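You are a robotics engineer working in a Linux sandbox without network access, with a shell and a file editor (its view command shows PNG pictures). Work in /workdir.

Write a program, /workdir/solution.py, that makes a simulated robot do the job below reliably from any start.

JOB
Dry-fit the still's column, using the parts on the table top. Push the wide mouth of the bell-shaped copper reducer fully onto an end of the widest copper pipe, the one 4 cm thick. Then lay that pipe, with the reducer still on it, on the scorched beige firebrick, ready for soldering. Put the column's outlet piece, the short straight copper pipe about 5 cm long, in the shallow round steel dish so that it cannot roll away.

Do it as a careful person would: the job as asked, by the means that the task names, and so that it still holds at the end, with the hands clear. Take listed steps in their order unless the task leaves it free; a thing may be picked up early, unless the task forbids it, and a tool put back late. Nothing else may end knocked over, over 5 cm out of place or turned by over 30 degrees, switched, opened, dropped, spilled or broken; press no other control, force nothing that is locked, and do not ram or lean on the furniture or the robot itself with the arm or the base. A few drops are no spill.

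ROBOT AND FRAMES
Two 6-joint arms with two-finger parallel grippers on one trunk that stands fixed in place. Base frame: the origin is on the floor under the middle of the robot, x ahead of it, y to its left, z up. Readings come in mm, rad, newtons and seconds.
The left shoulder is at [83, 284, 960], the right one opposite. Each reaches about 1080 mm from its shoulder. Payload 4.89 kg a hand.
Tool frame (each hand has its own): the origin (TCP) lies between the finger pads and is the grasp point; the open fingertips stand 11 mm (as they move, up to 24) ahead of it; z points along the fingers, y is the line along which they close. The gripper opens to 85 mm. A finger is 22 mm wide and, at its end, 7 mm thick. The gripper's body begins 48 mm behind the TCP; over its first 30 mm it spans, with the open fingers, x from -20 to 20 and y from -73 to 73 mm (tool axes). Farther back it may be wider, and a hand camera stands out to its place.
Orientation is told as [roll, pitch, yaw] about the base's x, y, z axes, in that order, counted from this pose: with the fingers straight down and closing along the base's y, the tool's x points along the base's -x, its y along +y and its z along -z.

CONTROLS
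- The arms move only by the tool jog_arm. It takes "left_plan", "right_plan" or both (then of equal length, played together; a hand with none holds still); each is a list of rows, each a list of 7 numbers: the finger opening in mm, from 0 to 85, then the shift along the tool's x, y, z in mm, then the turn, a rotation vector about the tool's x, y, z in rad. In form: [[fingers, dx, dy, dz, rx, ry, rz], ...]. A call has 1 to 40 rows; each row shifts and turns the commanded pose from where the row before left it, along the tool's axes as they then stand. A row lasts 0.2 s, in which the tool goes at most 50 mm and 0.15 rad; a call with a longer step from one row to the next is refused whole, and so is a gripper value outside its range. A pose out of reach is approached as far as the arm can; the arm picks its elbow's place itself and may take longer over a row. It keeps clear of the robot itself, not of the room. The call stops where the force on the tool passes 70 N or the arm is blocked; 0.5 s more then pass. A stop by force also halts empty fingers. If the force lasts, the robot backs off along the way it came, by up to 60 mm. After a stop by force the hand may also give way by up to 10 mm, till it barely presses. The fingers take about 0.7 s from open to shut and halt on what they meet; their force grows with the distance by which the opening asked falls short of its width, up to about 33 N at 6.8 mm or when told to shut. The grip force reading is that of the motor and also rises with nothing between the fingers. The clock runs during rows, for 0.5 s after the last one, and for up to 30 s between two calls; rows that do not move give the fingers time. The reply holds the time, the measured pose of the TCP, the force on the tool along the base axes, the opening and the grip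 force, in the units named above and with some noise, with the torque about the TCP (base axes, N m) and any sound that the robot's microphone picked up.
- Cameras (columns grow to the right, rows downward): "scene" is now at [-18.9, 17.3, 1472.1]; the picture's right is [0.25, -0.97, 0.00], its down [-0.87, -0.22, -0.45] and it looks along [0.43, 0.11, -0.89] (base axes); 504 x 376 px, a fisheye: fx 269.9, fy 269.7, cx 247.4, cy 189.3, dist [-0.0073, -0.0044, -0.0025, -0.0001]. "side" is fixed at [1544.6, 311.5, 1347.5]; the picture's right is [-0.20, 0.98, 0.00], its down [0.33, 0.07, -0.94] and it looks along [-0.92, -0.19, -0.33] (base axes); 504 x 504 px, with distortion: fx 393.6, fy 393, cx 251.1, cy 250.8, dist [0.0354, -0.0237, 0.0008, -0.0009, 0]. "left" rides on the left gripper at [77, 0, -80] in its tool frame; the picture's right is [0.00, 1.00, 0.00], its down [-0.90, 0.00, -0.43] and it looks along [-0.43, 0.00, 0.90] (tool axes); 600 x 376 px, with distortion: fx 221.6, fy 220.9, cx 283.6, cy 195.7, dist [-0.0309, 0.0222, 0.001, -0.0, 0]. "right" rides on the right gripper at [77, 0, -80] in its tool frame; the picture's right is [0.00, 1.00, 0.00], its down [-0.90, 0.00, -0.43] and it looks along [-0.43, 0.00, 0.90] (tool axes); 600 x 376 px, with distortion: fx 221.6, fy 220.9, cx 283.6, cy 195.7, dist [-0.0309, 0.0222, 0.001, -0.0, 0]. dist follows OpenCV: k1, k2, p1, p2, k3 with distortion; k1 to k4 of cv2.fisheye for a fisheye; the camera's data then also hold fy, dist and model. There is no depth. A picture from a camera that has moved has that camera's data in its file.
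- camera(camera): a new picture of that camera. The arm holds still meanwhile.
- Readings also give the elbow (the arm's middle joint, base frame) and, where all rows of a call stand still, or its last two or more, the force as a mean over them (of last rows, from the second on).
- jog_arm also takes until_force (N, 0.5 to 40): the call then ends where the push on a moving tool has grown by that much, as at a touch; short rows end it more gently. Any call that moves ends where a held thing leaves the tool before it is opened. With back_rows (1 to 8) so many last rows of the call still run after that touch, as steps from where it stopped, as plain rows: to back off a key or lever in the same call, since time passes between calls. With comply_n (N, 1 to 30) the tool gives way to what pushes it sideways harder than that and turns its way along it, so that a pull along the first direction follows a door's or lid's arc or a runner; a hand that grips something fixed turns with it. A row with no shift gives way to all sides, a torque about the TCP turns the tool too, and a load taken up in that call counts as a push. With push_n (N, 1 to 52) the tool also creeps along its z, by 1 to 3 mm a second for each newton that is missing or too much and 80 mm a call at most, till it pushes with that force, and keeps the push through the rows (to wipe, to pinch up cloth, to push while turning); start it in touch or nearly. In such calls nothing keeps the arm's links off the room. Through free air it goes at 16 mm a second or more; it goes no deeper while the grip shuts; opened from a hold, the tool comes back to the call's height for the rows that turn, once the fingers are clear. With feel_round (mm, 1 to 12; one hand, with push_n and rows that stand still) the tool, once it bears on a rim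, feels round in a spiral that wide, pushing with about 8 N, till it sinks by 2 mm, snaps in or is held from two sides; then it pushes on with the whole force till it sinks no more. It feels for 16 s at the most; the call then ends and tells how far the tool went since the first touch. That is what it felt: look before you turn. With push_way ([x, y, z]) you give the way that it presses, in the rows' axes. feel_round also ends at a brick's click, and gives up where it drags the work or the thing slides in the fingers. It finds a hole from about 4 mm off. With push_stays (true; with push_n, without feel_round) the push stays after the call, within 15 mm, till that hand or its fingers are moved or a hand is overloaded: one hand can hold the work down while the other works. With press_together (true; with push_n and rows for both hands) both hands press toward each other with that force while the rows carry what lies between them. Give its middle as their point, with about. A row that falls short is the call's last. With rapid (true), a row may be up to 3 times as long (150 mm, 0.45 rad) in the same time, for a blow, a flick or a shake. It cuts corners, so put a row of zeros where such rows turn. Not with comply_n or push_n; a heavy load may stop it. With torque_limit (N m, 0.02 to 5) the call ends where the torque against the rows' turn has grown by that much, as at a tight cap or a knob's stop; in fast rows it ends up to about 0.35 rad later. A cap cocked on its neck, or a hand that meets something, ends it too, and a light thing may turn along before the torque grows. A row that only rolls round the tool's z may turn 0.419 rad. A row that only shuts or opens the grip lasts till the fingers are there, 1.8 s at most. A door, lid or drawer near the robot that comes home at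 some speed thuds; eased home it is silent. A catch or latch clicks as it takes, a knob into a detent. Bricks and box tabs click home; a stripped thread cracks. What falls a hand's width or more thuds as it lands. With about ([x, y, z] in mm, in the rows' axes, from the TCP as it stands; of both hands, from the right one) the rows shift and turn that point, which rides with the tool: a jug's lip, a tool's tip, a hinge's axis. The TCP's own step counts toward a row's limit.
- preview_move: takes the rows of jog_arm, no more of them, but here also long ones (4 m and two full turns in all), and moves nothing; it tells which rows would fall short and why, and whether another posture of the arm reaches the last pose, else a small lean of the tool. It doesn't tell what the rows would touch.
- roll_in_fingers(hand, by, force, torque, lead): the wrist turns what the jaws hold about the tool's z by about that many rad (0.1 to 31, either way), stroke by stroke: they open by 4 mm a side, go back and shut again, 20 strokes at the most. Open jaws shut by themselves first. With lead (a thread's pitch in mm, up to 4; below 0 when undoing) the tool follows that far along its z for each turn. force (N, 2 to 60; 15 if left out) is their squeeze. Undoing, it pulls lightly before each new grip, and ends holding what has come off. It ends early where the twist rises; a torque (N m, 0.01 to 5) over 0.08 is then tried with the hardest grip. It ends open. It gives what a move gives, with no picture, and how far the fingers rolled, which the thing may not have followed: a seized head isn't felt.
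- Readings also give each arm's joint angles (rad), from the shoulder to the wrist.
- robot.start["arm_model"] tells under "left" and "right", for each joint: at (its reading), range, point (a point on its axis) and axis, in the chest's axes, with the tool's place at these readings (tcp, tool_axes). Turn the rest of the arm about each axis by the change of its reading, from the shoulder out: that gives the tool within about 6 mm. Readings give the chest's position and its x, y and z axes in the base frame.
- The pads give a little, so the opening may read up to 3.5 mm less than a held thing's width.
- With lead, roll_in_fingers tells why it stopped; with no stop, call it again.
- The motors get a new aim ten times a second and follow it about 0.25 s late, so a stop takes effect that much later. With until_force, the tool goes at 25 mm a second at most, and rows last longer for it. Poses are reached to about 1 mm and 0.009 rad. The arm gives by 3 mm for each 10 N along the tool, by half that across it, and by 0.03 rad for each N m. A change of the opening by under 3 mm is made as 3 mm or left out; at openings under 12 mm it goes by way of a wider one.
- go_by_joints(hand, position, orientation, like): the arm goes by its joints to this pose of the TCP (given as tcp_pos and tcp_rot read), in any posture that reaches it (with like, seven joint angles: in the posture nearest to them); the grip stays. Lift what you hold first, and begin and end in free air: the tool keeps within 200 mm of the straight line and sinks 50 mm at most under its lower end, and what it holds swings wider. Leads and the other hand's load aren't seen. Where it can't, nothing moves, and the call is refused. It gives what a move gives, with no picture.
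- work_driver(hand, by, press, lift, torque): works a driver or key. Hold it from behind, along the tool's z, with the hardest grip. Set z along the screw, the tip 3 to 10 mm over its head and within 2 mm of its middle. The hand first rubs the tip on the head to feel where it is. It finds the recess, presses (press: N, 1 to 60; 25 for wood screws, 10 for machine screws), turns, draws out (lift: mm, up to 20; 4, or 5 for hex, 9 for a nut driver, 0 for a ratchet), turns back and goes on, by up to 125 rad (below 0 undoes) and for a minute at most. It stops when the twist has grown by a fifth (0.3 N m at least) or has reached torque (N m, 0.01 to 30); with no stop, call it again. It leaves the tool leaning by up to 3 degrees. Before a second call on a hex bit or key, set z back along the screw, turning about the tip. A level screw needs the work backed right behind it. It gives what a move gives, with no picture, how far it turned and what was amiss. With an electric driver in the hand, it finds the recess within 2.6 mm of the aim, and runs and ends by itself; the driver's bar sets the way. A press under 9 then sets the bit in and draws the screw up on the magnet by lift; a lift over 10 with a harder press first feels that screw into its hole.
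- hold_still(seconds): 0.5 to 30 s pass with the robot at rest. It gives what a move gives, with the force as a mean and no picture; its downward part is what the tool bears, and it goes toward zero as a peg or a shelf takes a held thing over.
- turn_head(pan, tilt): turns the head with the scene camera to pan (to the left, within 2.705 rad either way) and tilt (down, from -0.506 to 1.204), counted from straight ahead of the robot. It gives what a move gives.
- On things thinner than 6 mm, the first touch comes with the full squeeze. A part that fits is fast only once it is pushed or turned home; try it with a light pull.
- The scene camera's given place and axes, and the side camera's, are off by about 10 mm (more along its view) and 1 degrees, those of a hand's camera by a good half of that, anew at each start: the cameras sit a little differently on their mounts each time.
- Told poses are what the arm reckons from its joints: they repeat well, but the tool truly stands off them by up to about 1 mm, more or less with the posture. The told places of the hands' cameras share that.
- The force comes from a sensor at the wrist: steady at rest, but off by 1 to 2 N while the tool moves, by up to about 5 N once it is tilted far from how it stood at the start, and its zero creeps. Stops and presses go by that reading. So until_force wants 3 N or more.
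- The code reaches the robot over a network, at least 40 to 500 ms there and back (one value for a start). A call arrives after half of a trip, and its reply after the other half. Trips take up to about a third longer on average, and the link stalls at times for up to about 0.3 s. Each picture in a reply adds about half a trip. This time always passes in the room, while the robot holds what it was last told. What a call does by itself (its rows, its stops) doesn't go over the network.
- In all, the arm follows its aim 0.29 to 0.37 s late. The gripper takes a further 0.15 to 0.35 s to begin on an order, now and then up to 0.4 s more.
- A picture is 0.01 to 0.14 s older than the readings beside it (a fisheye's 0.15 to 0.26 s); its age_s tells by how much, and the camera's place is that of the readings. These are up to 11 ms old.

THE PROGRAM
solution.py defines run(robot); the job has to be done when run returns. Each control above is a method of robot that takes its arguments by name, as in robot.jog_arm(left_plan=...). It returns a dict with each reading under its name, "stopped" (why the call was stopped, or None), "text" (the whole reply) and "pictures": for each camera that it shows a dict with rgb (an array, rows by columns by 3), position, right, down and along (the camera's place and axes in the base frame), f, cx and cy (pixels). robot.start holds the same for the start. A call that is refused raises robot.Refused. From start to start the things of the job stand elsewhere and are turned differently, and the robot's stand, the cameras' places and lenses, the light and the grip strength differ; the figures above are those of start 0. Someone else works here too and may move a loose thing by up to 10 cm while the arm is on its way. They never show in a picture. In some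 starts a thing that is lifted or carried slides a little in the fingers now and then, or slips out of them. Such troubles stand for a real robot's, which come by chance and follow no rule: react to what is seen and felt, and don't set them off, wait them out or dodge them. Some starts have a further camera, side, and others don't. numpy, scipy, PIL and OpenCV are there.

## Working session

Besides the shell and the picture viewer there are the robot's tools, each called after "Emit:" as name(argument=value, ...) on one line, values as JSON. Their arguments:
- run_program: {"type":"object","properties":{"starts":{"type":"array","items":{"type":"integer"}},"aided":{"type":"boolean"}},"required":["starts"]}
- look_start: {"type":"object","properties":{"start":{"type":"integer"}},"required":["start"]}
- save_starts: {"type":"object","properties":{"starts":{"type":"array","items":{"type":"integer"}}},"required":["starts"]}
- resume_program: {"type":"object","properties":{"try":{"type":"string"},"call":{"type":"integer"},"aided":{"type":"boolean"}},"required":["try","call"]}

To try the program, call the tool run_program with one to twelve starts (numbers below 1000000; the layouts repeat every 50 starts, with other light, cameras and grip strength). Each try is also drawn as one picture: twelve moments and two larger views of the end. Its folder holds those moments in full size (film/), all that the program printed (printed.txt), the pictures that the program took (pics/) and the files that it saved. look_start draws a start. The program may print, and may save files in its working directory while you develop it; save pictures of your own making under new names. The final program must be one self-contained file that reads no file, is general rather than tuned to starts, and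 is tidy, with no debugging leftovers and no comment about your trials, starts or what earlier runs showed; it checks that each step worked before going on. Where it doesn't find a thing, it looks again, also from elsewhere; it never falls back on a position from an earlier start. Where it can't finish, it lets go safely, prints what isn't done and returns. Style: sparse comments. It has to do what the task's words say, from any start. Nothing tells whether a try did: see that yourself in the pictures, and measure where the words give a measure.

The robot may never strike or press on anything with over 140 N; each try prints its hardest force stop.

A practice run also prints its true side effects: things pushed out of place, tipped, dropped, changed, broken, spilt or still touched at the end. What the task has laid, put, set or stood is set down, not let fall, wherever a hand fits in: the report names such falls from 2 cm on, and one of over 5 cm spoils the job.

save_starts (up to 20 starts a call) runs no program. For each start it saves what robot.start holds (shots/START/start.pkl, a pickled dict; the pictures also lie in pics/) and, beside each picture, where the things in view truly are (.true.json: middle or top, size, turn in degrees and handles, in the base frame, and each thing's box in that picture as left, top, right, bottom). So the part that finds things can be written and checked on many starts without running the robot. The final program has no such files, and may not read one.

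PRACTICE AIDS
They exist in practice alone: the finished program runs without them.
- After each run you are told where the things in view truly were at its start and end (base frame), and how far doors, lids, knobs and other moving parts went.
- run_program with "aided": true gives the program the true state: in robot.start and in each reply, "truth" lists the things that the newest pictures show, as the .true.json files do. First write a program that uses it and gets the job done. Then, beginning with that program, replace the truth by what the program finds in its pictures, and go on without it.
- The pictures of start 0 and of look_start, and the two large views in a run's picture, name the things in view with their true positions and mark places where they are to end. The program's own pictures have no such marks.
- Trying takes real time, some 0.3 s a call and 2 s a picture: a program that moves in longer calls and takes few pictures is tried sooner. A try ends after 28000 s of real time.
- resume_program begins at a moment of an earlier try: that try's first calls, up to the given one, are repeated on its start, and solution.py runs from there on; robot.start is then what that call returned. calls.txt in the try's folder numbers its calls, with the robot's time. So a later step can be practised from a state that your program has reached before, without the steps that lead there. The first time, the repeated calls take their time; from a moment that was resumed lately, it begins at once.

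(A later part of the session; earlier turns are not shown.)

```bash
cd /workdir && cat src/b_things.py src/c_arms.py
```

```text
# ---------------------------------------------------------------- the things of the job

PIPE_R, PIPE_HALF = 20.65, 154.5
REDUCER_R, REDUCER_HALF, SOCKET = 22.1, 34., 27.5
OUTLET_R, OUTLET_HALF = 7.5, 23.2
BRICK_HALF = (114.3, 57.1, 16.)
DISH_R, DISH_HALF, DISH_FLOOR = 74., 21., -7.
SEATED = PIPE_HALF + REDUCER_HALF - SOCKET

PIPE_END = Turned(2, [(-70, PIPE_R, 0, PIPE_R, 1)], [(0, PIPE_R, 1, 2)])
PIPE_STRETCH = Turned(14, [(-50, PIPE_R, 50, PIPE_R, 1)])
LOW, HIGH = np.array([300, -720]), np.array([1020, 720])


def turned(spacing, parts):
    return Turned(spacing, *(sum(lists, []) for lists in zip(*parts)))


class Thing:
    """What a thing looks like, how to search for it and look at it, and where it was last seen."""

    sure = 0.22
    rests = ()          # (height of the middle, rise) in which it can lie
    stands = ()         # (ahead, aside, height) of the TCP for close views
    step, yaws, level, descent = 5, (0,), 2, (2, 1)
    spread = (3, 3, 2, 0.1, 0.05)
    width = reach = weight = 0.
    either_way = True

    def __init__(self, name, outline, parts, coarse, fine):
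        self.name = name
        self.fine, self.coarse = outline(fine, parts), outline(coarse, parts)
        self.parts = [outline(fine, [part]) for part in parts]
        self.pose, self.leads, self.fell = None, [], False

    def certainty(self, views, pose):
        """Low unless every part of the outline is seen."""
        return (match(views, self.fine, pose)[0] + min(match(views, part, pose)[0] for part in self.parts)) / 2

    def coppery(self, views, pose):
        """A small bonus for copper things where the colour bears them out."""
        points = pose[:3] + np.linspace(-self.reach, self.reach, 9)[:, None] * axis_of(pose)
        colours = np.concatenate([view.colours(points) for view in views] + [np.zeros((1, 3))])
        return np.clip(np.median((colours[:, 0] - colours[:, 2]) / (colours.sum(1) + 30)), 0, 0.13) if self.width else 0

    def settle(self, views, pose, table, levels=(2, 1, 0)):
        lowest = table + min(height for height, _ in self.rests) - 2
        pose = refine(views, self.fine, pose, self.spread, levels, np.array([np.inf, np.inf, 8, np.inf, 0.15]), lowest)
        return self.certainty(views, pose), pose

    def promising(self, views, places):
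        """The places around which the views show the most edges."""
        total, count = np.zeros((2, len(places)))
        for view in views:
            density = np.sqrt(blur((view.field(1)[..., :2] ** 2).sum(2), 7))
            u, v = np.clip(view.project(places), 0, np.array(density.shape[::-1]) - 1).astype(int).T
            free = view.free[v, u] * view.covers(places, 0)
            total += density[v, u] * free
            count += free
        return places[np.argsort(-total / (count + 0.5))[:max(4000, len(places) // 5)]]

    def complete(self, _views, seed):
        return seed

    def search(self, views, table, low=LOW, high=HIGH, lifts=(0,)):
        """Candidates (certainty, pose), best first, for the thing lying within a box."""
        xy = grid(*(np.arange(a, b, self.step) for a, b in zip(low, high)))
        seeds = []
        for height, rise in self.rests:
            for lift in lifts:
                places = self.promising(views, np.c_[xy, np.full(len(xy), table + lift + height)])
                yaws = self.yaws if abs(rise) < 1 else [0]
                seeds += [np.c_[places, np.tile([np.radians(yaw), rise], (len(places), 1))] for yaw in yaws]
        seeds = np.concatenate(seeds)
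        seeds = seeds[np.argsort(-match(views, self.coarse, seeds, self.level))[:5000]]
        found = []
        while len(seeds) and len(found) < 14:
            found.append(self.settle(views, self.complete(views, seeds[0]), table, self.descent))
            apart = np.linalg.norm(seeds[:, :3] - seeds[0, :3], axis=1) > 0.5 * self.coarse.size
            seeds = seeds[apart | (axis_of(seeds) @ axis_of(seeds[0]) < 0.8)]
        distinct = []
        for certainty, pose in sorted(found, key=lambda one: -one[0] - self.coppery(views, one[1])):
            if all(np.linalg.norm(pose[:3] - other[:3]) > 25 for _, other in distinct):
                distinct.append((certainty, pose))
        return distinct

    def hull(self, pose):
        r = self.width / 2 + 3
        ring = direction(np.arange(12) * np.pi / 6)[:, [2, 0, 1]] * r
        rings = np.concatenate([ring + [s, 0, 0] for s in np.linspace(-self.reach, self.reach, 24)])
        return pose[:3] + rings @ frame(axis_of(pose), UP + 1e-6).T


class Pipe(Thing):
    rests = ((PIPE_R, 0),)
    stands = ((-35, 60, 130), (90, -50, 130), (0, 0, 110))
    yaws = range(0, 180, 6)
    spread = (3, 3, 2, 0.02, 0.015)
    width, reach, weight = 2 * PIPE_R, PIPE_HALF, 4.4
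    balance = 13.       # where to grasp it, between its balance points without the reducer and with it
    held = Turned(4, [(-120, PIPE_R, 120, PIPE_R, 1)])

    def __init__(self, name='wide pipe', length=PIPE_HALF, far_end=([], [(PIPE_HALF, PIPE_R, 1, 1.5)])):
        sides = [(-PIPE_HALF, PIPE_R, length, PIPE_R, 0.6)]
        super().__init__(name, turned, [(sides, []), ([], [(-PIPE_HALF, PIPE_R, -1, 1.5)]), far_end], 14, 4)
        self.coarse = PIPE_STRETCH

    def complete(self, views, seed):
        """Slides the whole outline along a stretch of pipe."""
        seed = refine(views, self.coarse, seed, (3, 3, 3, 0.05, 0.05), (2, 1), np.array([30, 30, 8, 1, 0.15]))
        poses = np.array([shifted(way, s) for way in (seed, turned_round(seed)) for s in range(-150, 151, 3)])
        return poses[np.argmax(match(views, self.fine, poses, 2))]


class Reducer(Thing):
    """Its axis points out of the wide mouth."""

    sides = [(2.5, REDUCER_R, REDUCER_HALF, REDUCER_R, 1), (-17.5, 9.2, 0.5, 20, 1), (-34, 8.8, -17.5, 8.8, 1)]
    rims = [(REDUCER_HALF, 21.1, 1, 1), (2.5, REDUCER_R, -1, 0.6), (-34, 8.8, -1, 1)]
    sure = 0.27
    rests = ((20.5, 0.35), (REDUCER_R, 0), (REDUCER_HALF, -np.pi / 2))
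    stands = ((20, 45, 90), (20, -45, 90), (10, 0, 70))
    yaws = range(0, 360, 15)
    spread = (3, 3, 2, 0.15, 0.1)
    width, reach, weight = 2 * REDUCER_R, REDUCER_HALF, 0.8
    either_way = False
    held = Turned(2, [(2.5, REDUCER_R, REDUCER_HALF, REDUCER_R, 0.5)],
                  [(REDUCER_HALF, REDUCER_R, 1, 1), (REDUCER_HALF, PIPE_R, 1, 1), (2.5, REDUCER_R, -1, 1)])

    def __init__(self):
        parts = [(self.sides[:1], self.rims[1:2]), ([], self.rims[:1]), (self.sides[1:], self.rims[2:])]
        super().__init__('reducer', turned, parts, 12, 3)


class Column(Pipe):
    """The wide pipe with the reducer on the end that its axis points to."""

    stands = ((-45, 60, 140), (150, -50, 140), (50, 0, 120))
    reach, weight = SEATED + REDUCER_HALF, 5.2
    balance = 25.
    either_way = False

    def __init__(self):
        sides = [(SEATED - s0, r0, SEATED - s1, r1, 1.5) for s0, r0, s1, r1, _ in Reducer.sides]
        rims = [(SEATED - s, r, -facing, 1) for s, r, facing, _ in Reducer.rims[1:]]
        super().__init__('pipe with the reducer', PIPE_HALF - SOCKET, (sides, rims))


class Outlet(Thing):
    sure = 0.21
    rests = ((OUTLET_R, 0),)
    stands = ((20, 45, 85), (20, -45, 85), (10, 0, 75))
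    step, yaws, level, descent = 4, range(0, 180, 12), 1, (1, 1)
    spread = (3, 3, 1.5, 0.1, 0.02)
    width, reach, weight = 2 * OUTLET_R, OUTLET_HALF, 0.2
    held = Turned(2, [(-OUTLET_HALF, OUTLET_R, OUTLET_HALF, OUTLET_R, 1)], [(OUTLET_HALF * way, OUTLET_R, way, 1) for way in (-1, 1)])

    def __init__(self):
        r, half = OUTLET_R, OUTLET_HALF
        # Sides that run on beyond the ends belong to a longer pipe.
        sides = [(-half, r, half, r, 1)] + [(way * (half + 6), r, way * (half + 26), r, -1) for way in (-1, 1)]
        parts = [(sides, []), ([], [(half, r - 0.4, 1, 1)]), ([], [(-half, r - 0.4, -1, 1)])]
        super().__init__('short pipe', turned, parts, 10, 3)
        self.shading = Turned(4, [(-0.8 * half, inner, 0.8 * half, inner, 1) for inner in np.arange(0.7, r + 1, 1.4)])

    def complete(self, views, seed):
        """Tries the places close around, since the mirror image in the sheet matches the rough outline too."""
        offsets = grid(range(-6, 7, 3), range(-14, 15, 2), [0], (-0.12, 0, 0.12), [0])
        offsets[:, :3] = offsets[:, :3] @ frame(axis_of(seed), UP).T
        return seed + offsets[np.argmax(match(views, self.fine, seed + offsets) + match(views, self.shading, seed + offsets, 0))]

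    def certainty(self, views, pose):
        """Its shading too has to run straight along it, which tells it from an elbow."""
        ends = (1.6 * match(views, end, pose)[0] for end in self.parts[1:])
        return min(match(views, self.fine, pose)[0], match(views, self.shading, pose, 0)[0], *ends)


class Dish(Thing):
    rests = ((DISH_HALF, np.pi / 2),)
    stands = ((20, 70, 62), (20, 0, 62))
    step, spread = 6, (4, 4, 3, 0, 0)

    def __init__(self):
        super().__init__('dish', turned, [([], [(DISH_HALF, DISH_R, 1, 1), (DISH_FLOOR, 57, 1, 0.4)])], 20, 6)

    def promising(self, _views, places):
        return places


class Brick(Thing):
    rests = ((BRICK_HALF[2], 0),)
    stands = ((60, 95, 70), (20, 0, 70))
    step, yaws, level = 10, range(0, 180, 6), 3
    spread = (5, 5, 3, 0.04, 0)

    def __init__(self):
        a, b, c, d = grid((-1, 1), (-1, 1), [1]) * BRICK_HALF
        parts = [[(a, c)], [(b, d)], [(a, b), (c, d)]]
        super().__init__('firebrick', lambda spacing, some: Wire(spacing, sum(some, [])), parts, 28, 6)

    def distance(self, point):
        """How far a point lies outside the brick, seen from above."""
        local = (point - self.pose[:3]) @ frame(axis_of(self.pose), UP)
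        return np.linalg.norm(np.maximum(np.abs(local) - BRICK_HALF, 0)[:2])

    def promising(self, _views, places):
        return places


# ---------------------------------------------------------------- the robot

WRIST, REACH, WINDING = 242., 895., 2.8
STILL = [0.] * 6


class Body:
    """The robot's controls, with its latest readings."""

    def __init__(self, robot):
        self.robot, self.state = robot, dict(robot.start)
        self.left, self.right = self.arms = Arm(self, 'left', 1), Arm(self, 'right', -1)
        self.snapped = False

    def call(self, control, **arguments):
        try:
            reply = getattr(self.robot, control)(**arguments)
        except self.robot.Refused as refusal:
            raise Trouble(f'{control} was refused: {refusal}') from refusal
        self.state.update(reply)
        heard = ' '.join(line for line in reply['text'].splitlines() if line.startswith('heard'))
        self.snapped = (self.snapped or 'snap' in heard) and 'pop' not in heard
        lost = [arm.let_go(fell=True) for arm in self.arms if arm.has_lost_load(reply.get('stopped') or '')]
        if lost:
            raise Trouble(f'the {lost[0].name} slipped out of the fingers')
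        return reply

    def jog(self, plans, **options):
        """Plays each arm's rows; tells whether an expected touch ended them."""
        length = max(len(rows) for rows in plans.values())
        for first in range(0, length, 40):
            arguments = {f'{arm.name}_plan': [[float(value) for value in (arm.opening, *row)]
                                              for row in (rows + [STILL] * length)[first:min(first + 40, length)]]
                         for arm, rows in plans.items()}
            stop = self.call('jog_arm', **arguments, **options)['stopped']
            if stop and 'until_force' in options and 'as much as was asked' in stop:
                return True
            if stop:
                raise Trouble(stop)
        return False


class Arm:
    def __init__(self, body, name, side):
        self.body, self.name, self.side = body, name, side
        state = body.state
        self.shoulder = np.array(state['chest position']) + state['arm_model'][name]['point'][0]
        picture = state['pictures'][name]
        axes = Rot.from_matrix(np.c_[picture['right'], picture['down'], picture['along']]).as_matrix()
        self.mount = self.told_mount = (picture['position'] - self.position) @ self.axes, self.axes.T @ axes
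        self.opening = 85.
        self.load = self.hold = self.unladen = None

    def read(self, key):
        return np.array(self.body.state[f'{self.name}_{key}'], float)

    @property
    def position(self):
        return self.read('tcp_pos')

    @property
    def axes(self):
        return Rot.from_euler('xyz', self.read('tcp_rot')).as_matrix() @ upright(0)

    @property
    def gap(self):
        return float(self.read('finger_gap'))

    @property
    def force(self):
        return self.read('wrist_force')

    def heading(self, position):
        """The yaw of the hand at which the last joint is in the middle of its range."""
        x, y, _ = position - self.shoulder
        return np.arctan2(y, x) + 0.2 * self.side

    def wound(self, position, yaw):
        middle = self.heading(position)
        return middle + wrap(yaw - middle)

    def workable(self, position, yaw):
        middle = self.heading(position)
        return np.clip(self.wound(position, yaw), middle - WINDING, middle + WINDING)

    def yaw(self, axes=None):
        x, y, _ = (self.axes if axes is None else axes)[:, 1]
        return np.arctan2(-x, y)

    def serves(self, pose):
        return pose[1] * self.side > -330

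    def strain(self, position, axes):
        """How far the wrist would stand beyond its reach."""
        return np.linalg.norm(position - WRIST * axes[:, 2] - self.shoulder) - REACH

    def drawn_in(self, position, axes):
        outward = unit((position - self.shoulder) * [1, 1, 0])
        return position - 1.15 * max(self.strain(position, axes), 0) * outward

    def leaned_in(self, position, axes):
        pivot = np.cross(unit((position - self.shoulder) * [1, 1, 0]), UP)
        for angle in np.arange(0, 0.4, 0.02):
            leaned = Rot.from_rotvec(angle * pivot).as_matrix() @ axes
            if self.strain(position, leaned) <= 0:
                return leaned
        raise Trouble(f'{np.round(position)} is out of reach of the {self.name} arm')

    def rows_to(self, position, axes, step):
        here, facing = self.position, self.axes
        yaws = self.wound(here, self.yaw(facing)), self.wound(position, self.yaw(axes))
        tilts = [Rot.from_euler('z', -yaw) * Rot.from_matrix(a) for yaw, a in zip(yaws, (facing, axes))]
        swing, nod = yaws[1] - yaws[0], (tilts[1] * tilts[0].inv()).as_rotvec()
        count = int(max(np.linalg.norm(position - here) / step, (abs(swing) + np.linalg.norm(nod)) / 0.11)) + 1
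        rows = []
        for t in np.arange(1, count + 1) / count:
            then = (Rot.from_euler('z', yaws[0] + t * swing) * Rot.from_rotvec(t * nod) * tilts[0]).as_matrix()
            rows.append([*(position - here) @ facing / count, *Rot.from_matrix(facing.T @ then).as_rotvec()])
            facing = then
        return rows

    def move(self, position, axes=None, within=10., step=None):
        axes = self.axes if axes is None else axes
        for _ in range(3):
            self.body.jog({self: self.rows_to(position, axes, step or (15 if self.load else 40))})
            miss = max(np.linalg.norm(position - self.position), 150 * Rot.from_matrix(self.axes.T @ axes).magnitude())
            if miss < within:
                return
        if miss > max(within, 4):
            raise Trouble(f'the {self.name} hand fell {miss:.0f} mm short')

    def shift(self, offset, step=10):
        self.body.jog({self: self.rows_to(self.position + offset, self.axes, step)})

    def feel_to(self, position, force):
        """Goes slowly toward a place; tells whether something was met on the way."""
        return self.body.jog({self: self.rows_to(position, self.axes, 3)}, until_force=force)

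    def press(self, force, way, rows, about=None):
        options = {} if about is None else {'about': about.tolist()}
        self.body.jog({self: rows}, push_n=force, push_way=(way @ self.axes).tolist(), **options)

    def grip(self, opening):
        self.opening = opening
        self.body.jog({self: [STILL]})

    def rest(self):
        self.body.jog({self: [STILL] * 2})
        return self.force

    def take(self, thing):
        self.load = thing
        self.hold = pose_of((thing.pose[:3] - self.position) @ self.axes, axis_of(thing.pose) @ self.axes)

    def load_pose(self):
        return pose_of(self.position + self.axes @ self.hold[:3], self.axes @ axis_of(self.hold))

    def placing(self, pose):
        """The hand's position and axes that give its load this pose, with the jaws closing level."""
        axes = frame(axis_of(pose), UP) @ frame(axis_of(self.hold), -UP).T
        return pose[:3] - axes @ self.hold[:3], axes

    def has_lost_load(self, stop):
        return self.load is not None and (self.gap < 4 or ('left the tool' in stop and f'{self.name} hand' in stop))

    def let_go(self, fell=False):
        thing, self.load = self.load, None
        thing.pose = pose_of(self.position + self.axes @ self.hold[:3], self.axes @ axis_of(self.hold))
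        thing.fell = fell
        return thing

    def shoot(self):
        picture = self.body.call('camera', camera=self.name)['pictures'][self.name]
        return *undistort(picture), self.position, self.axes, self.gap

    def room_view(self, shot):
        rgb, lens, position, axes, gap = shot
        hulls = gripper_hulls(gap) + ([self.load.hull(self.hold)] if self.load else [])
        return View(rgb, lens, position + axes @ self.mount[0], axes @ self.mount[1], [position + h @ axes.T for h in hulls])

    def look(self):
        shot = self.shoot()
        if self.load:
            self.see_load(shot)
        return self.room_view(shot)

    def calibrate(self, shots):
        self.mount = true_mount(View(np.mean([shot[0] for shot in shots], 0), shots[0][1], *self.told_mount))

    def see_load(self, shot):
        """Measures how the load sits between the fingers; tells whether it is held well."""
        views, shape = [View(*shot[:2], *self.mount)], self.load.held
        lengthwise = [0] if isinstance(self.load, Pipe) else np.arange(-9, 10, 1.5)
        poses = self.hold * [1, 0, 1, 1, 1] + grid(lengthwise, [0], np.arange(-10, 15, 1.5), [0], np.arange(-0.36, 0.37, 0.04))
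        poses[:, 3] = np.pi * np.round(poses[:, 3] / np.pi)
        best = poses[np.argmax(match(views, shape, poses))]
        spread = np.array([1. if len(lengthwise) > 1 else 0, 0.7, 1, 0.01, 0.03])
        best = refine(views, shape, best, spread, (1, 0))
        if match(views, shape, best)[0] < 0.2:
            return False
        self.hold = best
        return self.gap > self.load.width - 4
```

```bash
cd /workdir && sed -n 1,290p src/d_job.py
```

```text
# ---------------------------------------------------------------- the job

OVERVIEW, CRUISE = 190., 170.       # a free hand's TCP over the table
CLEARANCE = 58.                     # a load's underside over the table
PIPE_LEAN, REDUCER_LEAN = 0.26, 0.12
HOOK = np.radians(18)
GIVE, HOLDER_GIVE = 0.66, 0.38      # mm for each newton between the hands: both arms together, the held pipe alone


def nearest_way(pose, yaw):
    return pose if np.cos(pose[3] - yaw) >= 0 else turned_round(pose)


def distance_to_axis(point, pose, reach):
    offset, axis = point - pose[:3], axis_of(pose)
    return np.linalg.norm(offset - np.clip(offset @ axis, -reach, reach) * axis)


class Job:
    def __init__(self, robot):
        self.body = Body(robot)
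        self.pipe, self.reducer, self.column = Pipe(), Reducer(), Column()
        self.outlet, self.brick, self.dish = Outlet(), Brick(), Dish()
        self.top = min(arm.position[2] for arm in self.body.arms)
        self.table = self.top - CRUISE
        self.origins = {}
        self.joined = False
        self.laid = set()
        self.holder = self.fitter = self.station = None

    # ---- finding things

    def sweep(self, xs, z):
        """Pictures from both free hands, row by row."""
        shots = {arm: [] for arm in self.body.arms if not arm.load}
        for arm in shots:
            self.rise(arm)
            arm.opening = 85.
        for row, x in enumerate(xs):
            for y in (150, -150)[::1 if row % 2 else -1]:
                self.body.jog({arm: arm.rows_to(np.array([x, 300 * arm.side + y, z]), upright(0), 45) for arm in shots})
                for arm in shots:
                    shots[arm].append(arm.shoot())
        return shots

    @staticmethod
    def room_views(shots):
        return [arm.room_view(shot) for arm in shots for shot in shots[arm]]

    def survey(self):
        shots = self.sweep([480, 660], self.top)
        for arm in shots:
            arm.calibrate(shots[arm])
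        self.table = table_height(self.room_views(shots), 600, self.top - 100)
        drop = min(self.table + OVERVIEW - self.top, 0)
        if self.body.jog({arm: arm.rows_to(arm.position + drop * UP, upright(0), 5) for arm in shots}, until_force=10):
            self.table = self.top - CRUISE
            raise Trouble('the table is higher than it looked')
        for arm, more in self.sweep([780, 600], self.table + OVERVIEW).items():
            shots[arm] += more
            arm.calibrate(shots[arm])
        views = self.room_views(shots)
        self.table = table_height(views, self.table - 30, self.table + 31)
        for thing in (self.pipe, self.reducer, self.outlet, self.brick, self.dish):
            thing.pose, *thing.leads = [pose for _, pose in thing.search(views, self.table)[:5]]

    def arm_for(self, thing):
        return self.body.left if thing.pose[1] > 0 else self.body.right

    def facing(self, arm, thing, pose):
        """The hand's yaw for looking at a thing and for grasping it."""
        if abs(pose[4]) > 1:
            return arm.yaw() if arm.load else arm.heading(pose[:3])
        if thing is self.reducer:
            return arm.workable(pose[:3], pose[3] + np.pi)
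        if thing is self.outlet:
            return nearest_way(pose, arm.heading(pose[:3]))[3]
        return nearest_way(pose, arm.yaw() if arm.load else -arm.side * np.pi / 4)[3]

    def inspect(self, arm, thing, pose, stands):
        yaw = self.facing(arm, thing, pose)
        centre, level = pose[:3], upright(yaw)
        if thing is self.column:
            centre = shifted(pose, 20)[:3] - 20 * direction(yaw)
        near_side = 1 if (arm.position - centre) @ level[:, 1] > 0 else -1
        views = []
        for ahead, aside, height in stands:
            axes = arm.placing(np.r_[centre, yaw + np.pi - arm.hold[3], 0])[1] if arm.load else level
            self.travel(arm, arm.drawn_in(centre + level @ [-ahead, near_side * aside, -height], axes), axes)
            views.append(arm.look())
        return views

    def guesses(self, arm, thing):
        """Where a thing may be: where it seemed to be, then around there, then anywhere on the table."""
        last = thing.pose.copy()
        if thing.fell:
            last[2], last[4] = self.table + thing.rests[0][0], 0
        else:
            yield last
        lifts = (0, 14, 32) if thing.width else (0,)
        if arm.serves(last):
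            height = thing.stands[-1][2] if arm.load else self.table + CRUISE - last[2]
            around = [(ahead, aside, height) for ahead, aside in ((-60, 90), (120, 90), (120, -90), (-60, -90))]
            views = self.inspect(arm, thing, last, around)
            yield from [pose for _, pose in thing.search(views, self.table, last[:2] - 260, last[:2] + 260, lifts)[:2]]
        if not arm.load:
            yield from thing.leads
            views = self.room_views(self.sweep([450, 600, 780], self.table + OVERVIEW))
            yield from [pose for _, pose in thing.search(views, self.table, lifts=lifts)[:4]]

    def locate(self, arm, thing):
        """Finds a thing anew from close by, and returns the views that show it."""
        for guess in self.guesses(arm, thing):
            for _ in range(3):
                if not arm.serves(guess):
                    break
                views = self.inspect(arm, thing, guess, thing.stands)
                certainty, pose = thing.settle(views, guess, self.table)
                if certainty < thing.sure:
                    lifts = (0, max(guess[2] - self.table - thing.rests[0][0], 0))
                    certainty, pose = thing.search(views, self.table, guess[:2] - 140, guess[:2] + 140, lifts)[0]
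                if certainty < 0.7 * thing.sure:
                    break
                aimed = np.linalg.norm(pose[:3] - guess[:3]) < 25
                guess = pose
                if aimed and certainty >= thing.sure:
                    thing.pose, thing.leads, thing.fell = pose, [], False
                    return views
        raise Trouble(f'the {thing.name} was not found')

    @staticmethod
    def still_there(arm, thing):
        views = [arm.look()]
        pose = refine(views, thing.held, thing.pose, np.array(thing.spread) / 2, (1,), np.array([2, 2, 2, 0.05, 0.05]))
        return match(views, thing.held, pose)[0] > 0.24 and np.linalg.norm(pose[:3] - thing.pose[:3]) < 6

    # ---- moving things

    def safe_height(self, arm):
        if not arm.load:
            return self.table + CRUISE
        return self.table + CLEARANCE + arm.load.width / 2 + arm.position[2] - arm.load_pose()[2]

    def rise(self, arm):
        """Goes up to a safe height; a load that hangs askew is brought level."""
        position, axes, climb_by = arm.position, arm.axes, self.safe_height(arm) - arm.position[2]
        askew = arm.load and 0.08 < abs(arm.load_pose()[4]) < 1
        if askew:
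            position, axes = arm.placing(arm.load_pose() * [1, 1, 1, 1, 0])
        elif climb_by > 90:
            arm.shift(70 * UP, 20)
        if askew or climb_by > 8:
            arm.move(arm.drawn_in(position + max(climb_by, 0) * UP, axes), axes)

    def travel(self, arm, position, axes, within=10.):
        """Goes to a pose, by way of a safe height if it is far."""
        turn = Rot.from_matrix(arm.axes.T @ axes).magnitude()
        if np.linalg.norm((position - arm.position)[:2]) > (10 if arm.load else 190) or turn > 0.6:
            self.rise(arm)
            if position[2] < self.safe_height(arm) - 8:
                arm.move(arm.drawn_in(np.r_[position[:2], self.safe_height(arm)], axes), axes)
        arm.move(position, axes, within)

    def carry(self, arm, pose, within=10.):
        self.travel(arm, *arm.placing(pose), within)

    def park(self, arm):
        if not arm.load:
            self.travel(arm, np.array([540, 430 * arm.side, self.table + OVERVIEW]), upright(0))

    def grasp_for(self, arm, thing):
        """The hand's position and axes for taking a thing, with the pads' ends clear of what it lies on."""
        pose = thing.pose
        yaw = self.facing(arm, thing, pose)
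        if thing is self.reducer and pose[4] < -1:
            position, lean = pose[:3] - 6 * UP, -0.5
        elif thing is self.reducer:
            position, lean = shifted(pose, 17)[:3] + 2 * UP, pose[4] - REDUCER_LEAN
        elif thing is self.outlet:
            position, lean = pose[:3] + (fingertip(thing.width) - 5.3) * UP, 0
        elif thing is self.pipe:
            position, lean = shifted(pose, thing.balance)[:3] + 5 * UP, -PIPE_LEAN - pose[4]
        else:
            position, lean = shifted(pose, thing.balance)[:3] + 4 * UP, -nearest_way(pose, yaw)[4]
        return position, arm.leaned_in(position + 45 * UP, upright(yaw, lean))

    def pick(self, arm, thing):
        for room in (16, 16, 12, 9, 9):
            self.locate(arm, thing)
            if thing.either_way:
                thing.pose = nearest_way(thing.pose, self.facing(arm, thing, thing.pose))
            position, axes = self.grasp_for(arm, thing)
            arm.opening = thing.width + room
            if isinstance(thing, Pipe) and self.hemmed_in(thing, thing.balance):
                self.swing_clear(arm, thing)
                continue
            self.travel(arm, position + 45 * UP, axes, 1.5)
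            if not self.still_there(arm, thing):
                continue
            if not arm.feel_to(position, 5) and self.still_there(arm, thing) and self.lift(arm, thing):
                return
            arm.shift(55 * UP, 15)
        raise Trouble(f'the {thing.name} could not be picked up')

    def hemmed_in(self, pipe, along):
        """Whether the brick stands where a finger would take the pipe."""
        point, axes = shifted(pipe.pose, along)[:3], frame(axis_of(pipe.pose), UP)
        fingers = point + grid((-12, 12), (-PIPE_R - 20, PIPE_R + 20), [0]) @ axes.T
        low = point[2] - 16 < self.brick.pose[2] + BRICK_HALF[2]
        return low and min(self.brick.distance(finger) for finger in fingers) < 1

    def swing_clear(self, arm, pipe):
        """Takes a pipe that lies against the brick by a part that sticks out, and swings it away."""
        places = [s for s in range(-144, 145, 6) if not self.hemmed_in(pipe, s)]
        if not places:
            raise Trouble(f'the firebrick leaves no room to take the {pipe.name}')
        along = min(places, key=lambda s: abs(s - pipe.balance))
        position = shifted(pipe.pose, along)[:3] + 4 * UP
        pivot = shifted(pipe.pose, np.copysign(PIPE_HALF, pipe.balance - along))[:3]
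        swing = np.cross(UP, position - pivot)
        turn = Rot.from_rotvec(np.copysign(0.2, swing @ (pipe.pose[:3] - self.brick.pose[:3])) * UP)
        self.travel(arm, position + 45 * UP, upright(self.facing(arm, pipe, pipe.pose)), 1.5)
        if not arm.feel_to(position, 5):
            arm.grip(0)
            arm.shift(2 * UP)
            arm.move(pivot + turn.apply(arm.position - pivot), turn.as_matrix() @ arm.axes, step=5)
            arm.shift(-2 * UP)
            arm.grip(pipe.width + 16)
            pipe.pose = pose_of(pivot + turn.apply(pipe.pose[:3] - pivot), turn.apply(axis_of(pipe.pose)))
        arm.shift(55 * UP, 15)

    def lift(self, arm, thing):
        """Shuts the fingers and lifts; lets go again unless the thing is held, and held near its balance."""
        opening = arm.opening
        arm.unladen, twist = arm.rest(), arm.read('ft_torque')
        arm.grip(0)
        if abs(arm.gap - thing.width + 0.5) < 3:
            self.origins[thing] = thing.pose
            arm.take(thing)
            arm.shift(10 * UP, 5)
            if abs((arm.read('ft_torque') - twist) @ arm.axes[:, 1]) < 0.2:
                self.rise(arm)
                return True
            arm.shift(-10 * UP, 5)
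            arm.let_go()
        arm.grip(opening)
        return False

    def set_down(self, arm, pose):
        """Lowers the load until what is under it bears it, then lets go and withdraws."""
        thing = arm.load
        self.carry(arm, pose + np.r_[14 * UP, 0, 0], 3)
        borne = arm.rest()[2]
        if not arm.feel_to(arm.position - 36 * UP, 3.5):
            raise Trouble(f'nothing took the weight of the {thing.name}')
        for _ in range(6):
            if thing.weight < 2 or arm.rest()[2] - borne > 0.6 * thing.weight:
                break
            arm.shift(-1.5 * UP)
        arm.let_go()
        arm.grip(thing.width + 16)
        arm.shift(60 * UP, 15)

    def put_back(self, arm):
        if arm.load:
            self.set_down(arm, self.origins[arm.load])

    # ---- the joint

    def finger_room(self, arm, thing, other):
        position, axes = self.grasp_for(arm, thing)
        fingers = [position + way * (thing.width / 2 + 14) * axes[:, 1] for way in (-1, 1)]
        return min(distance_to_axis(finger, other.pose, other.reach) for finger in fingers) - other.width / 2

    def hold_pipe_end_at(self, x, y):
        way = self.fitter.side
        self.carry(self.holder, np.array([x, y - way * PIPE_HALF, self.table + CLEARANCE + PIPE_R, way * np.pi / 2, 0]), 4)

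    def take_pipe(self):
        if self.fitter.load:
            pose = self.fitter.load_pose()
            self.carry(self.fitter, np.r_[pose[0], self.pipe.pose[1] + 300 * self.fitter.side, pose[2:]])
        else:
            self.park(self.fitter)
        self.pick(self.holder, self.pipe)
        under = self.origins[self.pipe][2] - PIPE_R
        if abs(under - self.table) < 5:
            self.table = under
```

```bash
cd /workdir && sed -n 290,530p src/d_job.py; cat src/z_dev.py; cat summ.py
```

```text
            self.table = under

    def take_reducer(self):
        if self.holder.load:
            way = self.fitter.side
            self.hold_pipe_end_at(self.station[0], way * min(way * self.station[1], way * self.reducer.pose[1] - 170))
        else:
            self.park(self.holder)
        self.pick(self.fitter, self.reducer)
        if self.origins[self.reducer][4] < -1:
            self.tip_over()

    def tip_over(self):
        """Lays a reducer that stood on its mouth on its side."""
        arm, pose = self.fitter, self.origins[self.reducer]
        arm.move(np.r_[pose[:2], self.table + 60], upright(arm.yaw(), 0.5))
        arm.feel_to(arm.position - 45 * UP, 3.5)
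        arm.let_go(fell=True)
        arm.grip(self.reducer.width + 20)
        arm.shift(60 * UP, 15)

    def bring_mouth(self, mouth, out, within=10.):
        self.fitter.move(*self.fitter.placing(pose_of(mouth + REDUCER_HALF * out, -out)), within)

    def find_pipe_end(self, views):
        """The middle of the held pipe's free end, and the way out of it."""
        pose = self.holder.load_pose()
        axes, end = frame(axis_of(pose), UP), shifted(pose, PIPE_HALF)[:3]

        def ends(errors):
            middles = pose[:3] + errors[:, 3:] @ axes[:, 1:].T
            return pose_of(end + errors[:, :3] @ axes.T, end + errors[:, :3] @ axes.T - middles)

        def merit(errors, level):
            return match(views, PIPE_END, ends(errors), level) - 0.01 * ((errors[:, 3:] / 2.5) ** 2).sum(1)

        errors = grid(range(-20, 21, 2), range(-12, 13, 2), range(-26, 27, 2), [0], [0])
        error = errors[np.argmax(merit(errors, 2))]
        for level, spread in ((2, 1.5), (1, 0.8), (0, 0.5)):
            error = climb(lambda tried: merit(tried, level), error, spread * np.array([1, 1, 1, 2, 2]))
        found = ends(error[None])[0]
        if match(views, PIPE_END, found)[0] < 0.28:
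            raise Trouble('the end of the held pipe was not found')
        self.pipe.pose = shifted(found, -PIPE_HALF)
        self.holder.take(self.pipe)
        return found[:3], axis_of(found)

    def line_up(self):
        """Shows the reducer to the pipe's end from both sides and from straight ahead, and measures both."""
        holder, fitter = self.holder, self.fitter
        for arm in (holder, fitter):
            if not arm.see_load(arm.shoot()) or arm.hold[2] > 14:
                self.put_back(arm)
                raise Trouble(f'the {arm.name} hand had a poor hold')
        pose = holder.load_pose()
        end, out = shifted(pose, PIPE_HALF)[:3], axis_of(pose)
        across = unit(np.cross(out, UP))
        across *= np.sign((fitter.position - end) @ across)
        self.carry(fitter, pose_of(end + (50 + REDUCER_HALF) * out + 35 * across + 8 * UP, -out))
        views = [fitter.look()]
        self.bring_mouth(end + 50 * out - 35 * across + 8 * UP, out)
        views.append(fitter.look())
        end, out = self.find_pipe_end(views)
        self.bring_mouth(end + 32 * out, out)
        shot = fitter.shoot()
        if not fitter.see_load(shot):
            raise Trouble('the reducer was not seen in the fingers')
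        return self.find_pipe_end(views + [fitter.room_view(shot)] * 2)

    def depth(self, end, out):
        return (end - shifted(self.fitter.load_pose(), REDUCER_HALF)[:3]) @ out

    def hook_on(self, end, out, side):
        """Starts the mouth on the pipe: slanted, one lip past the rim and drawn against it, then swung straight."""
        arm = self.fitter
        across = side * unit(np.cross(out, UP))
        swing = HOOK * np.cross(across, out)
        slant = Rot.from_rotvec(swing)
        for depth in (-12, -1):
            mouth = end - PIPE_R * across + slant.apply((PIPE_R - 6) * across - depth * out)
            self.bring_mouth(mouth, slant.apply(out), 1.2)
        free, mouth = arm.rest(), shifted(arm.hold, REDUCER_HALF)[:3]
        arm.press(4, -out, [STILL] * 7, mouth)
        arm.press(4, -out, [[*across @ arm.axes * 10 / 14, 0, 0, 0]] * 14 + [STILL] * 4, mouth)
        arm.press(5, -out, [[*across @ arm.axes * -3 / 16, *-swing @ arm.axes / 16]] * 16 + [STILL] * 6, mouth)
        if self.depth(end, out) > 6:
            arm.press(8, -out, [STILL] * 10)
        return self.depth(end, out) - HOLDER_GIVE * (arm.force - free) @ out > 6

    def easing(self, out, joint, free, untwisted):
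        """Rows that give way to the sideways force and the bending at the joint, which would make it bind."""
        arm = self.fitter
        force = arm.force - free
        bending = arm.read('ft_torque') - untwisted - np.cross(arm.axes @ joint / 1000, force)
        shift, turn = (wrench - (wrench @ out) * out for wrench in (0.4 * force.clip(-5, 5), 0.05 * bending.clip(-0.7, 0.7)))
        return [[*shift @ arm.axes / 4, *turn @ arm.axes / 4]] * 4 + [STILL] * 5

    def push_home(self, end, out, free, untwisted):
        """Pushes harder step by step until the joint snaps, then tries it with a light pull."""
        arm = self.fitter
        joint = shifted(arm.hold, REDUCER_HALF - SOCKET / 2)[:3]
        for force in (10, 16, 23, 23, 23, 24, 26, 29):
            arm.press(force, -out, self.easing(out, joint, free, untwisted), joint)
            pushed = (arm.force - free) @ out
            depth = self.depth(end, out) - HOLDER_GIVE * pushed
            if self.body.snapped or (force > 20 and not SOCKET / 2 < depth < SOCKET + 8):
                break
        home = self.body.snapped or (pushed > 25 and depth > SOCKET - 3)
        pulled = -pushed
        for _ in range(3):
            if pulled < 4:
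                arm.shift(GIVE * (5.5 - pulled) * out, 3)
                pulled = (free - arm.rest()) @ out
        arm.shift(-GIVE * max(pulled, 0) * out, 2)
        return home and pulled > 3

    def fit_reducer(self):
        holder, fitter = self.holder, self.fitter
        self.hold_pipe_end_at(*self.station)
        for side, lift in ((1, 0), (-1, 0), (1, 2.5), (-1, -2.5)):
            end, out = self.line_up()
            free, untwisted = fitter.rest(), fitter.read('ft_torque')
            self.body.snapped = False
            try:
                if self.hook_on(end + lift * UP, out, side * fitter.side):
                    self.joined = self.push_home(end, out, free, untwisted)
            finally:
                if fitter.load and not self.joined:
                    fitter.shift(max(self.depth(end, out) + 25, 0) * out, 4)
            if self.joined:
                holder.load, self.origins[self.column] = self.column, self.origins[self.pipe]
                fitter.let_go()
                fitter.grip(self.reducer.width + 18)
                fitter.shift(30 * out + 65 * UP, 15)
                return
        for arm in (fitter, holder):
            self.put_back(arm)
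            self.park(arm)
        raise Trouble('the reducer would not go onto the pipe')

    # ---- the three steps

    def join(self):
        if self.holder is None:
            self.holder = self.arm_for(self.brick)
            self.fitter = self.body.left if self.holder is self.body.right else self.body.right
            y = self.reducer.pose[1] - 170 * self.fitter.side
            self.station = min(self.pipe.pose[0], 720), np.clip(y, -90, 90)
        while not (self.holder.load and self.fitter.load):
            crowded = not (self.holder.load or self.fitter.load) and (
                self.finger_room(self.holder, self.pipe, self.reducer)
                < min(15, self.finger_room(self.fitter, self.reducer, self.pipe)))
            if self.holder.load or crowded:
                self.take_reducer()
            else:
                self.take_pipe()
        self.fit_reducer()

    def lay_column(self):
        arm = self.holder
        self.park(self.fitter)
        if self.column not in self.laid:
            if not arm.load:
                self.pick(arm, self.column)
            arm.look()
            self.locate(arm, self.brick)
            target = shifted(nearest_way(self.brick.pose, arm.load_pose()[3]), 3)
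            self.set_down(arm, target + np.r_[(BRICK_HALF[2] + PIPE_R) * UP, 0, 0])
            self.laid.add(self.column)
        views = self.locate(arm, self.column)
        certainty, brick = self.brick.settle(views, self.brick.pose, self.table)
        brick = brick if certainty > self.brick.sure else self.brick.pose
        along, across, height = (self.column.pose[:3] - brick[:3]) @ frame(axis_of(brick), UP)
        if abs(along) > 45 or abs(across) > 32 or abs(height - BRICK_HALF[2] - PIPE_R) > 8:
            self.laid.remove(self.column)
            raise Trouble('the pipe does not lie well on the firebrick')

    def stow_outlet(self):
        arm = self.arm_for(self.dish)
        for other in self.body.arms:
            if other is not arm:
                self.park(other)
        if self.outlet not in self.laid:
            if not arm.load:
                self.pick(arm, self.outlet)
            self.locate(arm, self.dish)
            self.set_down(arm, np.r_[self.dish.pose[:3] + (DISH_FLOOR + OUTLET_R) * UP, arm.load_pose()[3], 0])
            self.laid.add(self.outlet)
        self.locate(arm, self.outlet)
        x, y, z = self.outlet.pose[:3] - self.dish.pose[:3]
        if np.hypot(x, y) > 50 or z > DISH_FLOOR + OUTLET_R + 8:
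            self.laid.remove(self.outlet)
            raise Trouble('the short pipe does not lie in the dish')

    # ---- running

    def free_hands(self):
        for arm in self.body.arms:
            try:
                self.put_back(arm)
            except Trouble:
                if arm.load:
                    self.retry(lambda: arm.feel_to(np.r_[arm.position[:2], self.table], 4), 1)
                    arm.load = None
                    self.retry(lambda: arm.grip(min(arm.gap + 20, 85)), 1)
            self.retry(lambda: self.park(arm), 2)

    @staticmethod
    def retry(step, tries):
        """Runs a step until it works; returns what went wrong last, if it never did."""
        reason = None
        for _ in range(tries):
            try:
                step()
                return None
            except Trouble as trouble:
                reason = str(trouble)
        return reason

    def run(self):
        steps = (('push the reducer onto the wide pipe', self.join),
                 ('lay the pipe with the reducer on the firebrick', self.lay_column),
                 ('put the short pipe in the dish', self.stow_outlet))
        blind = self.retry(self.survey, 2)
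        undone = []
        for words, step in steps:
            if blind or (step == self.lay_column and not self.joined):
                reason = blind or 'the reducer is not on the pipe'
            else:
                reason = self.retry(step, 6)
            if reason:
                undone.append(f'Not done: {words} ({reason}).')
                self.free_hands()
        self.free_hands()
        print('\n'.join(undone) or 'Done.')


def run(robot):
    Job(robot).run()


# ---- dev harness
import sys, pickle, time, traceback, functools
LOG = open('log.txt', 'w'); REC = []; BODY = []
np.set_printoptions(suppress=True, precision=1, linewidth=200)
def _f(x):
    if isinstance(x, (Thing, Arm)): return x.name
    if isinstance(x, np.ndarray) and x.shape == (5,): return str(np.round(np.r_[x[:3], np.degrees(x[3:])], 1).tolist())
    if isinstance(x, np.ndarray) and x.size <= 3: return str(np.round(x, 2).tolist())
    if isinstance(x, (float, np.floating)): return f'{x:.2f}'
    if isinstance(x, (tuple, list)): return '(' + ','.join(_f(v) for v in x[:2]) + ')'
    if isinstance(x, (bool, np.bool_, int, str)) or x is None: return str(x)
    return '.'
def say(*a):
    print(f"{BODY[0].state['time']:6.1f} {time.process_time():5.0f}", *a, file=LOG, flush=True)
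def _trace(cls, name, extra=None, args=True):
    raw = cls.__dict__[name]; fn = raw.__func__ if isinstance(raw, staticmethod) else raw
    @functools.wraps(fn)
    def w(*a, **k):
        try: r = fn(*a, **k)
        except Trouble as t:
            if not getattr(t, 'said', 0): t.said = 1; say('TROUBLE in', name, t); print('TROUBLE', BODY[0].state['time'], name, str(t)[:90])
            raise
        say(name, *[_f(v) for v in a if args and _f(v) not in ('.', '(.,.)', '(.)')], '->', _f(r), extra(*a) if extra else '')
        return r
    setattr(cls, name, staticmethod(w) if isinstance(raw, staticmethod) else w)
_th = table_height
def table_height(*a):
    r = _th(*a); say('table', r); return r
_init = Body.__init__
def _i(self, robot): BODY.append(self); _init(self, robot)
Body.__init__ = _i
_shoot = Arm.shoot
def _s(self):
    s = _shoot(self)
    REC.append(dict(cam=self.name, t=self.body.state['time'], rgb=np.clip(s[0], 0, 255).astype(np.uint8), rest=(*s[1:4], gripper_hulls(s[4]) + ([self.load.hull(self.hold)] if self.load else [])), mount=self.mount, truth=self.body.state.get('truth')))
    say('  shot', len(REC) - 1, self.name, _f(self.position)); return s
Arm.shoot = _s
_call = Body.call
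def _c(self, control, **a):
    try: return _call(self, control, **a)
    finally:
        for l in self.state['text'].split('\n'):
            if l.startswith('heard'): say(l)
        if control == 'jog_arm' and sys.exc_info()[0] is None and self.state.get('stopped'): say('stop', self.state['stopped'][:70])
Body.call = _c
_trace(Thing, 'search', args=False, extra=lambda s, *a: s.name)
_trace(Job, 'survey', lambda s: f'table {s.table} mounts {[_f(a.mount[0]) for a in s.body.arms]}')
_trace(Job, 'locate', lambda s, a, t: _f(t.pose))
_cert = Thing.settle
def _st(self, views, pose, table, levels=(2, 1, 0)):
    c, p = _cert(self, views, pose, table, levels)
    if len(levels) == 3: say('settle', self.name, _f(c), _f(p), [round(float(match(views, q, p)[0]), 2) for q in [self.fine] + self.parts], 'red', _f(float(self.coppery(views, p))))
    return c, p
Thing.settle = _st
def _still(arm, thing):
    views = [arm.look()]
    pose = refine(views, thing.held, thing.pose, np.array(thing.spread) / 2, (1,), np.array([2, 2, 2, 0.05, 0.05]))
    m = match(views, thing.held, pose)[0]; say('still_there', thing.name, _f(m), _f(pose[:3] - thing.pose[:3]))
    return m > 0.24 and np.linalg.norm(pose[:3] - thing.pose[:3]) < 6
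Job.still_there = staticmethod(_still)
for _n in ('find_pipe_end', 'line_up', 'hook_on', 'push_home', 'pick', 'set_down', 'put_back', 'join', 'lay_column', 'stow_outlet', 'finger_room', 'tip_over', 'swing_clear'): _trace(Job, _n)
_trace(Job, 'lift', lambda s, a, t: f"gap {a.gap} gf {a.read('gripper_force')} F {_f(a.force)} T {_f(a.read('ft_torque'))}")
_trace(Arm, 'see_load', lambda a, s: _f(a.hold))
_trace(Arm, 'feel_to', lambda a, *r: f'{_f(a.position)} F {_f(a.force)}')
_trace(Arm, 'press', lambda a, *r: f"{r[0]} {_f(a.position)} F {_f(a.force)} T {_f(a.read('ft_torque'))}", False)
_trace(Arm, 'rest', None)
_trace(Job, 'depth', None, False)
def run(robot):
    job = Job(robot)
    try: job.run()
    except Exception: traceback.print_exc(limit=-3)
    pickle.dump(REC, open('rec.pkl', 'wb'))
import sys,glob,re
for d in sorted(glob.glob(f'runs/{sys.argv[1]}_start*'), key=lambda s:int(s.split('start')[1])):
    L=open(d+'/log.txt').read().split('\n')
    print('==',d, [l.split('->')[1][6:] for l in L if ' survey ' in l and '->' in l])
    out=[]
    for l in L:
        w=l.split()
        if len(w)<3: continue
        r=' '.join(w[2:])
        if r.startswith('settle'): m=re.match(r'settle (\D+) (\S+) \[([^\]]*)\]',r); out.append(f"{m[1][:5]}:{m[2]}")
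        elif r.startswith('search'): m=re.findall(r'\((-?\d\.\d+),\[([\d.-]+), ([\d.-]+)',r); out.append('S'+r.split(') ')[-1][:5]+':'+'/'.join(f'{a}@{float(x):.0f},{float(y):.0f}' for a,x,y in m))
        elif r.startswith('still_there'): out.append('st'+w[-4])
        elif r.startswith('press'): out.append('p'+w[5])
        elif r.startswith(('hook_on','push_home','lift')): out.append(w[2][:4]+':'+r.split('-> ')[1][0]+(' gf'+r.split('gf ')[1].split()[0] if 'gf' in r else ''))
        elif r.startswith(('heard','TROUBLE')): out.append(f'[{w[0]} {r[:70]}]')
        elif r.startswith('see_load') and 'False' in r: out.append('[load?]')
        elif r.startswith('feel_to') and '-> True' in r and ' 5 ->' in r: out.append('[blocked]')
        elif r.startswith(('swing_clear','tip_over')): out.append('['+w[2]+']')
    print(' '.join(out).replace('p4 p4 p5 ','').replace('heard: ',''))
```

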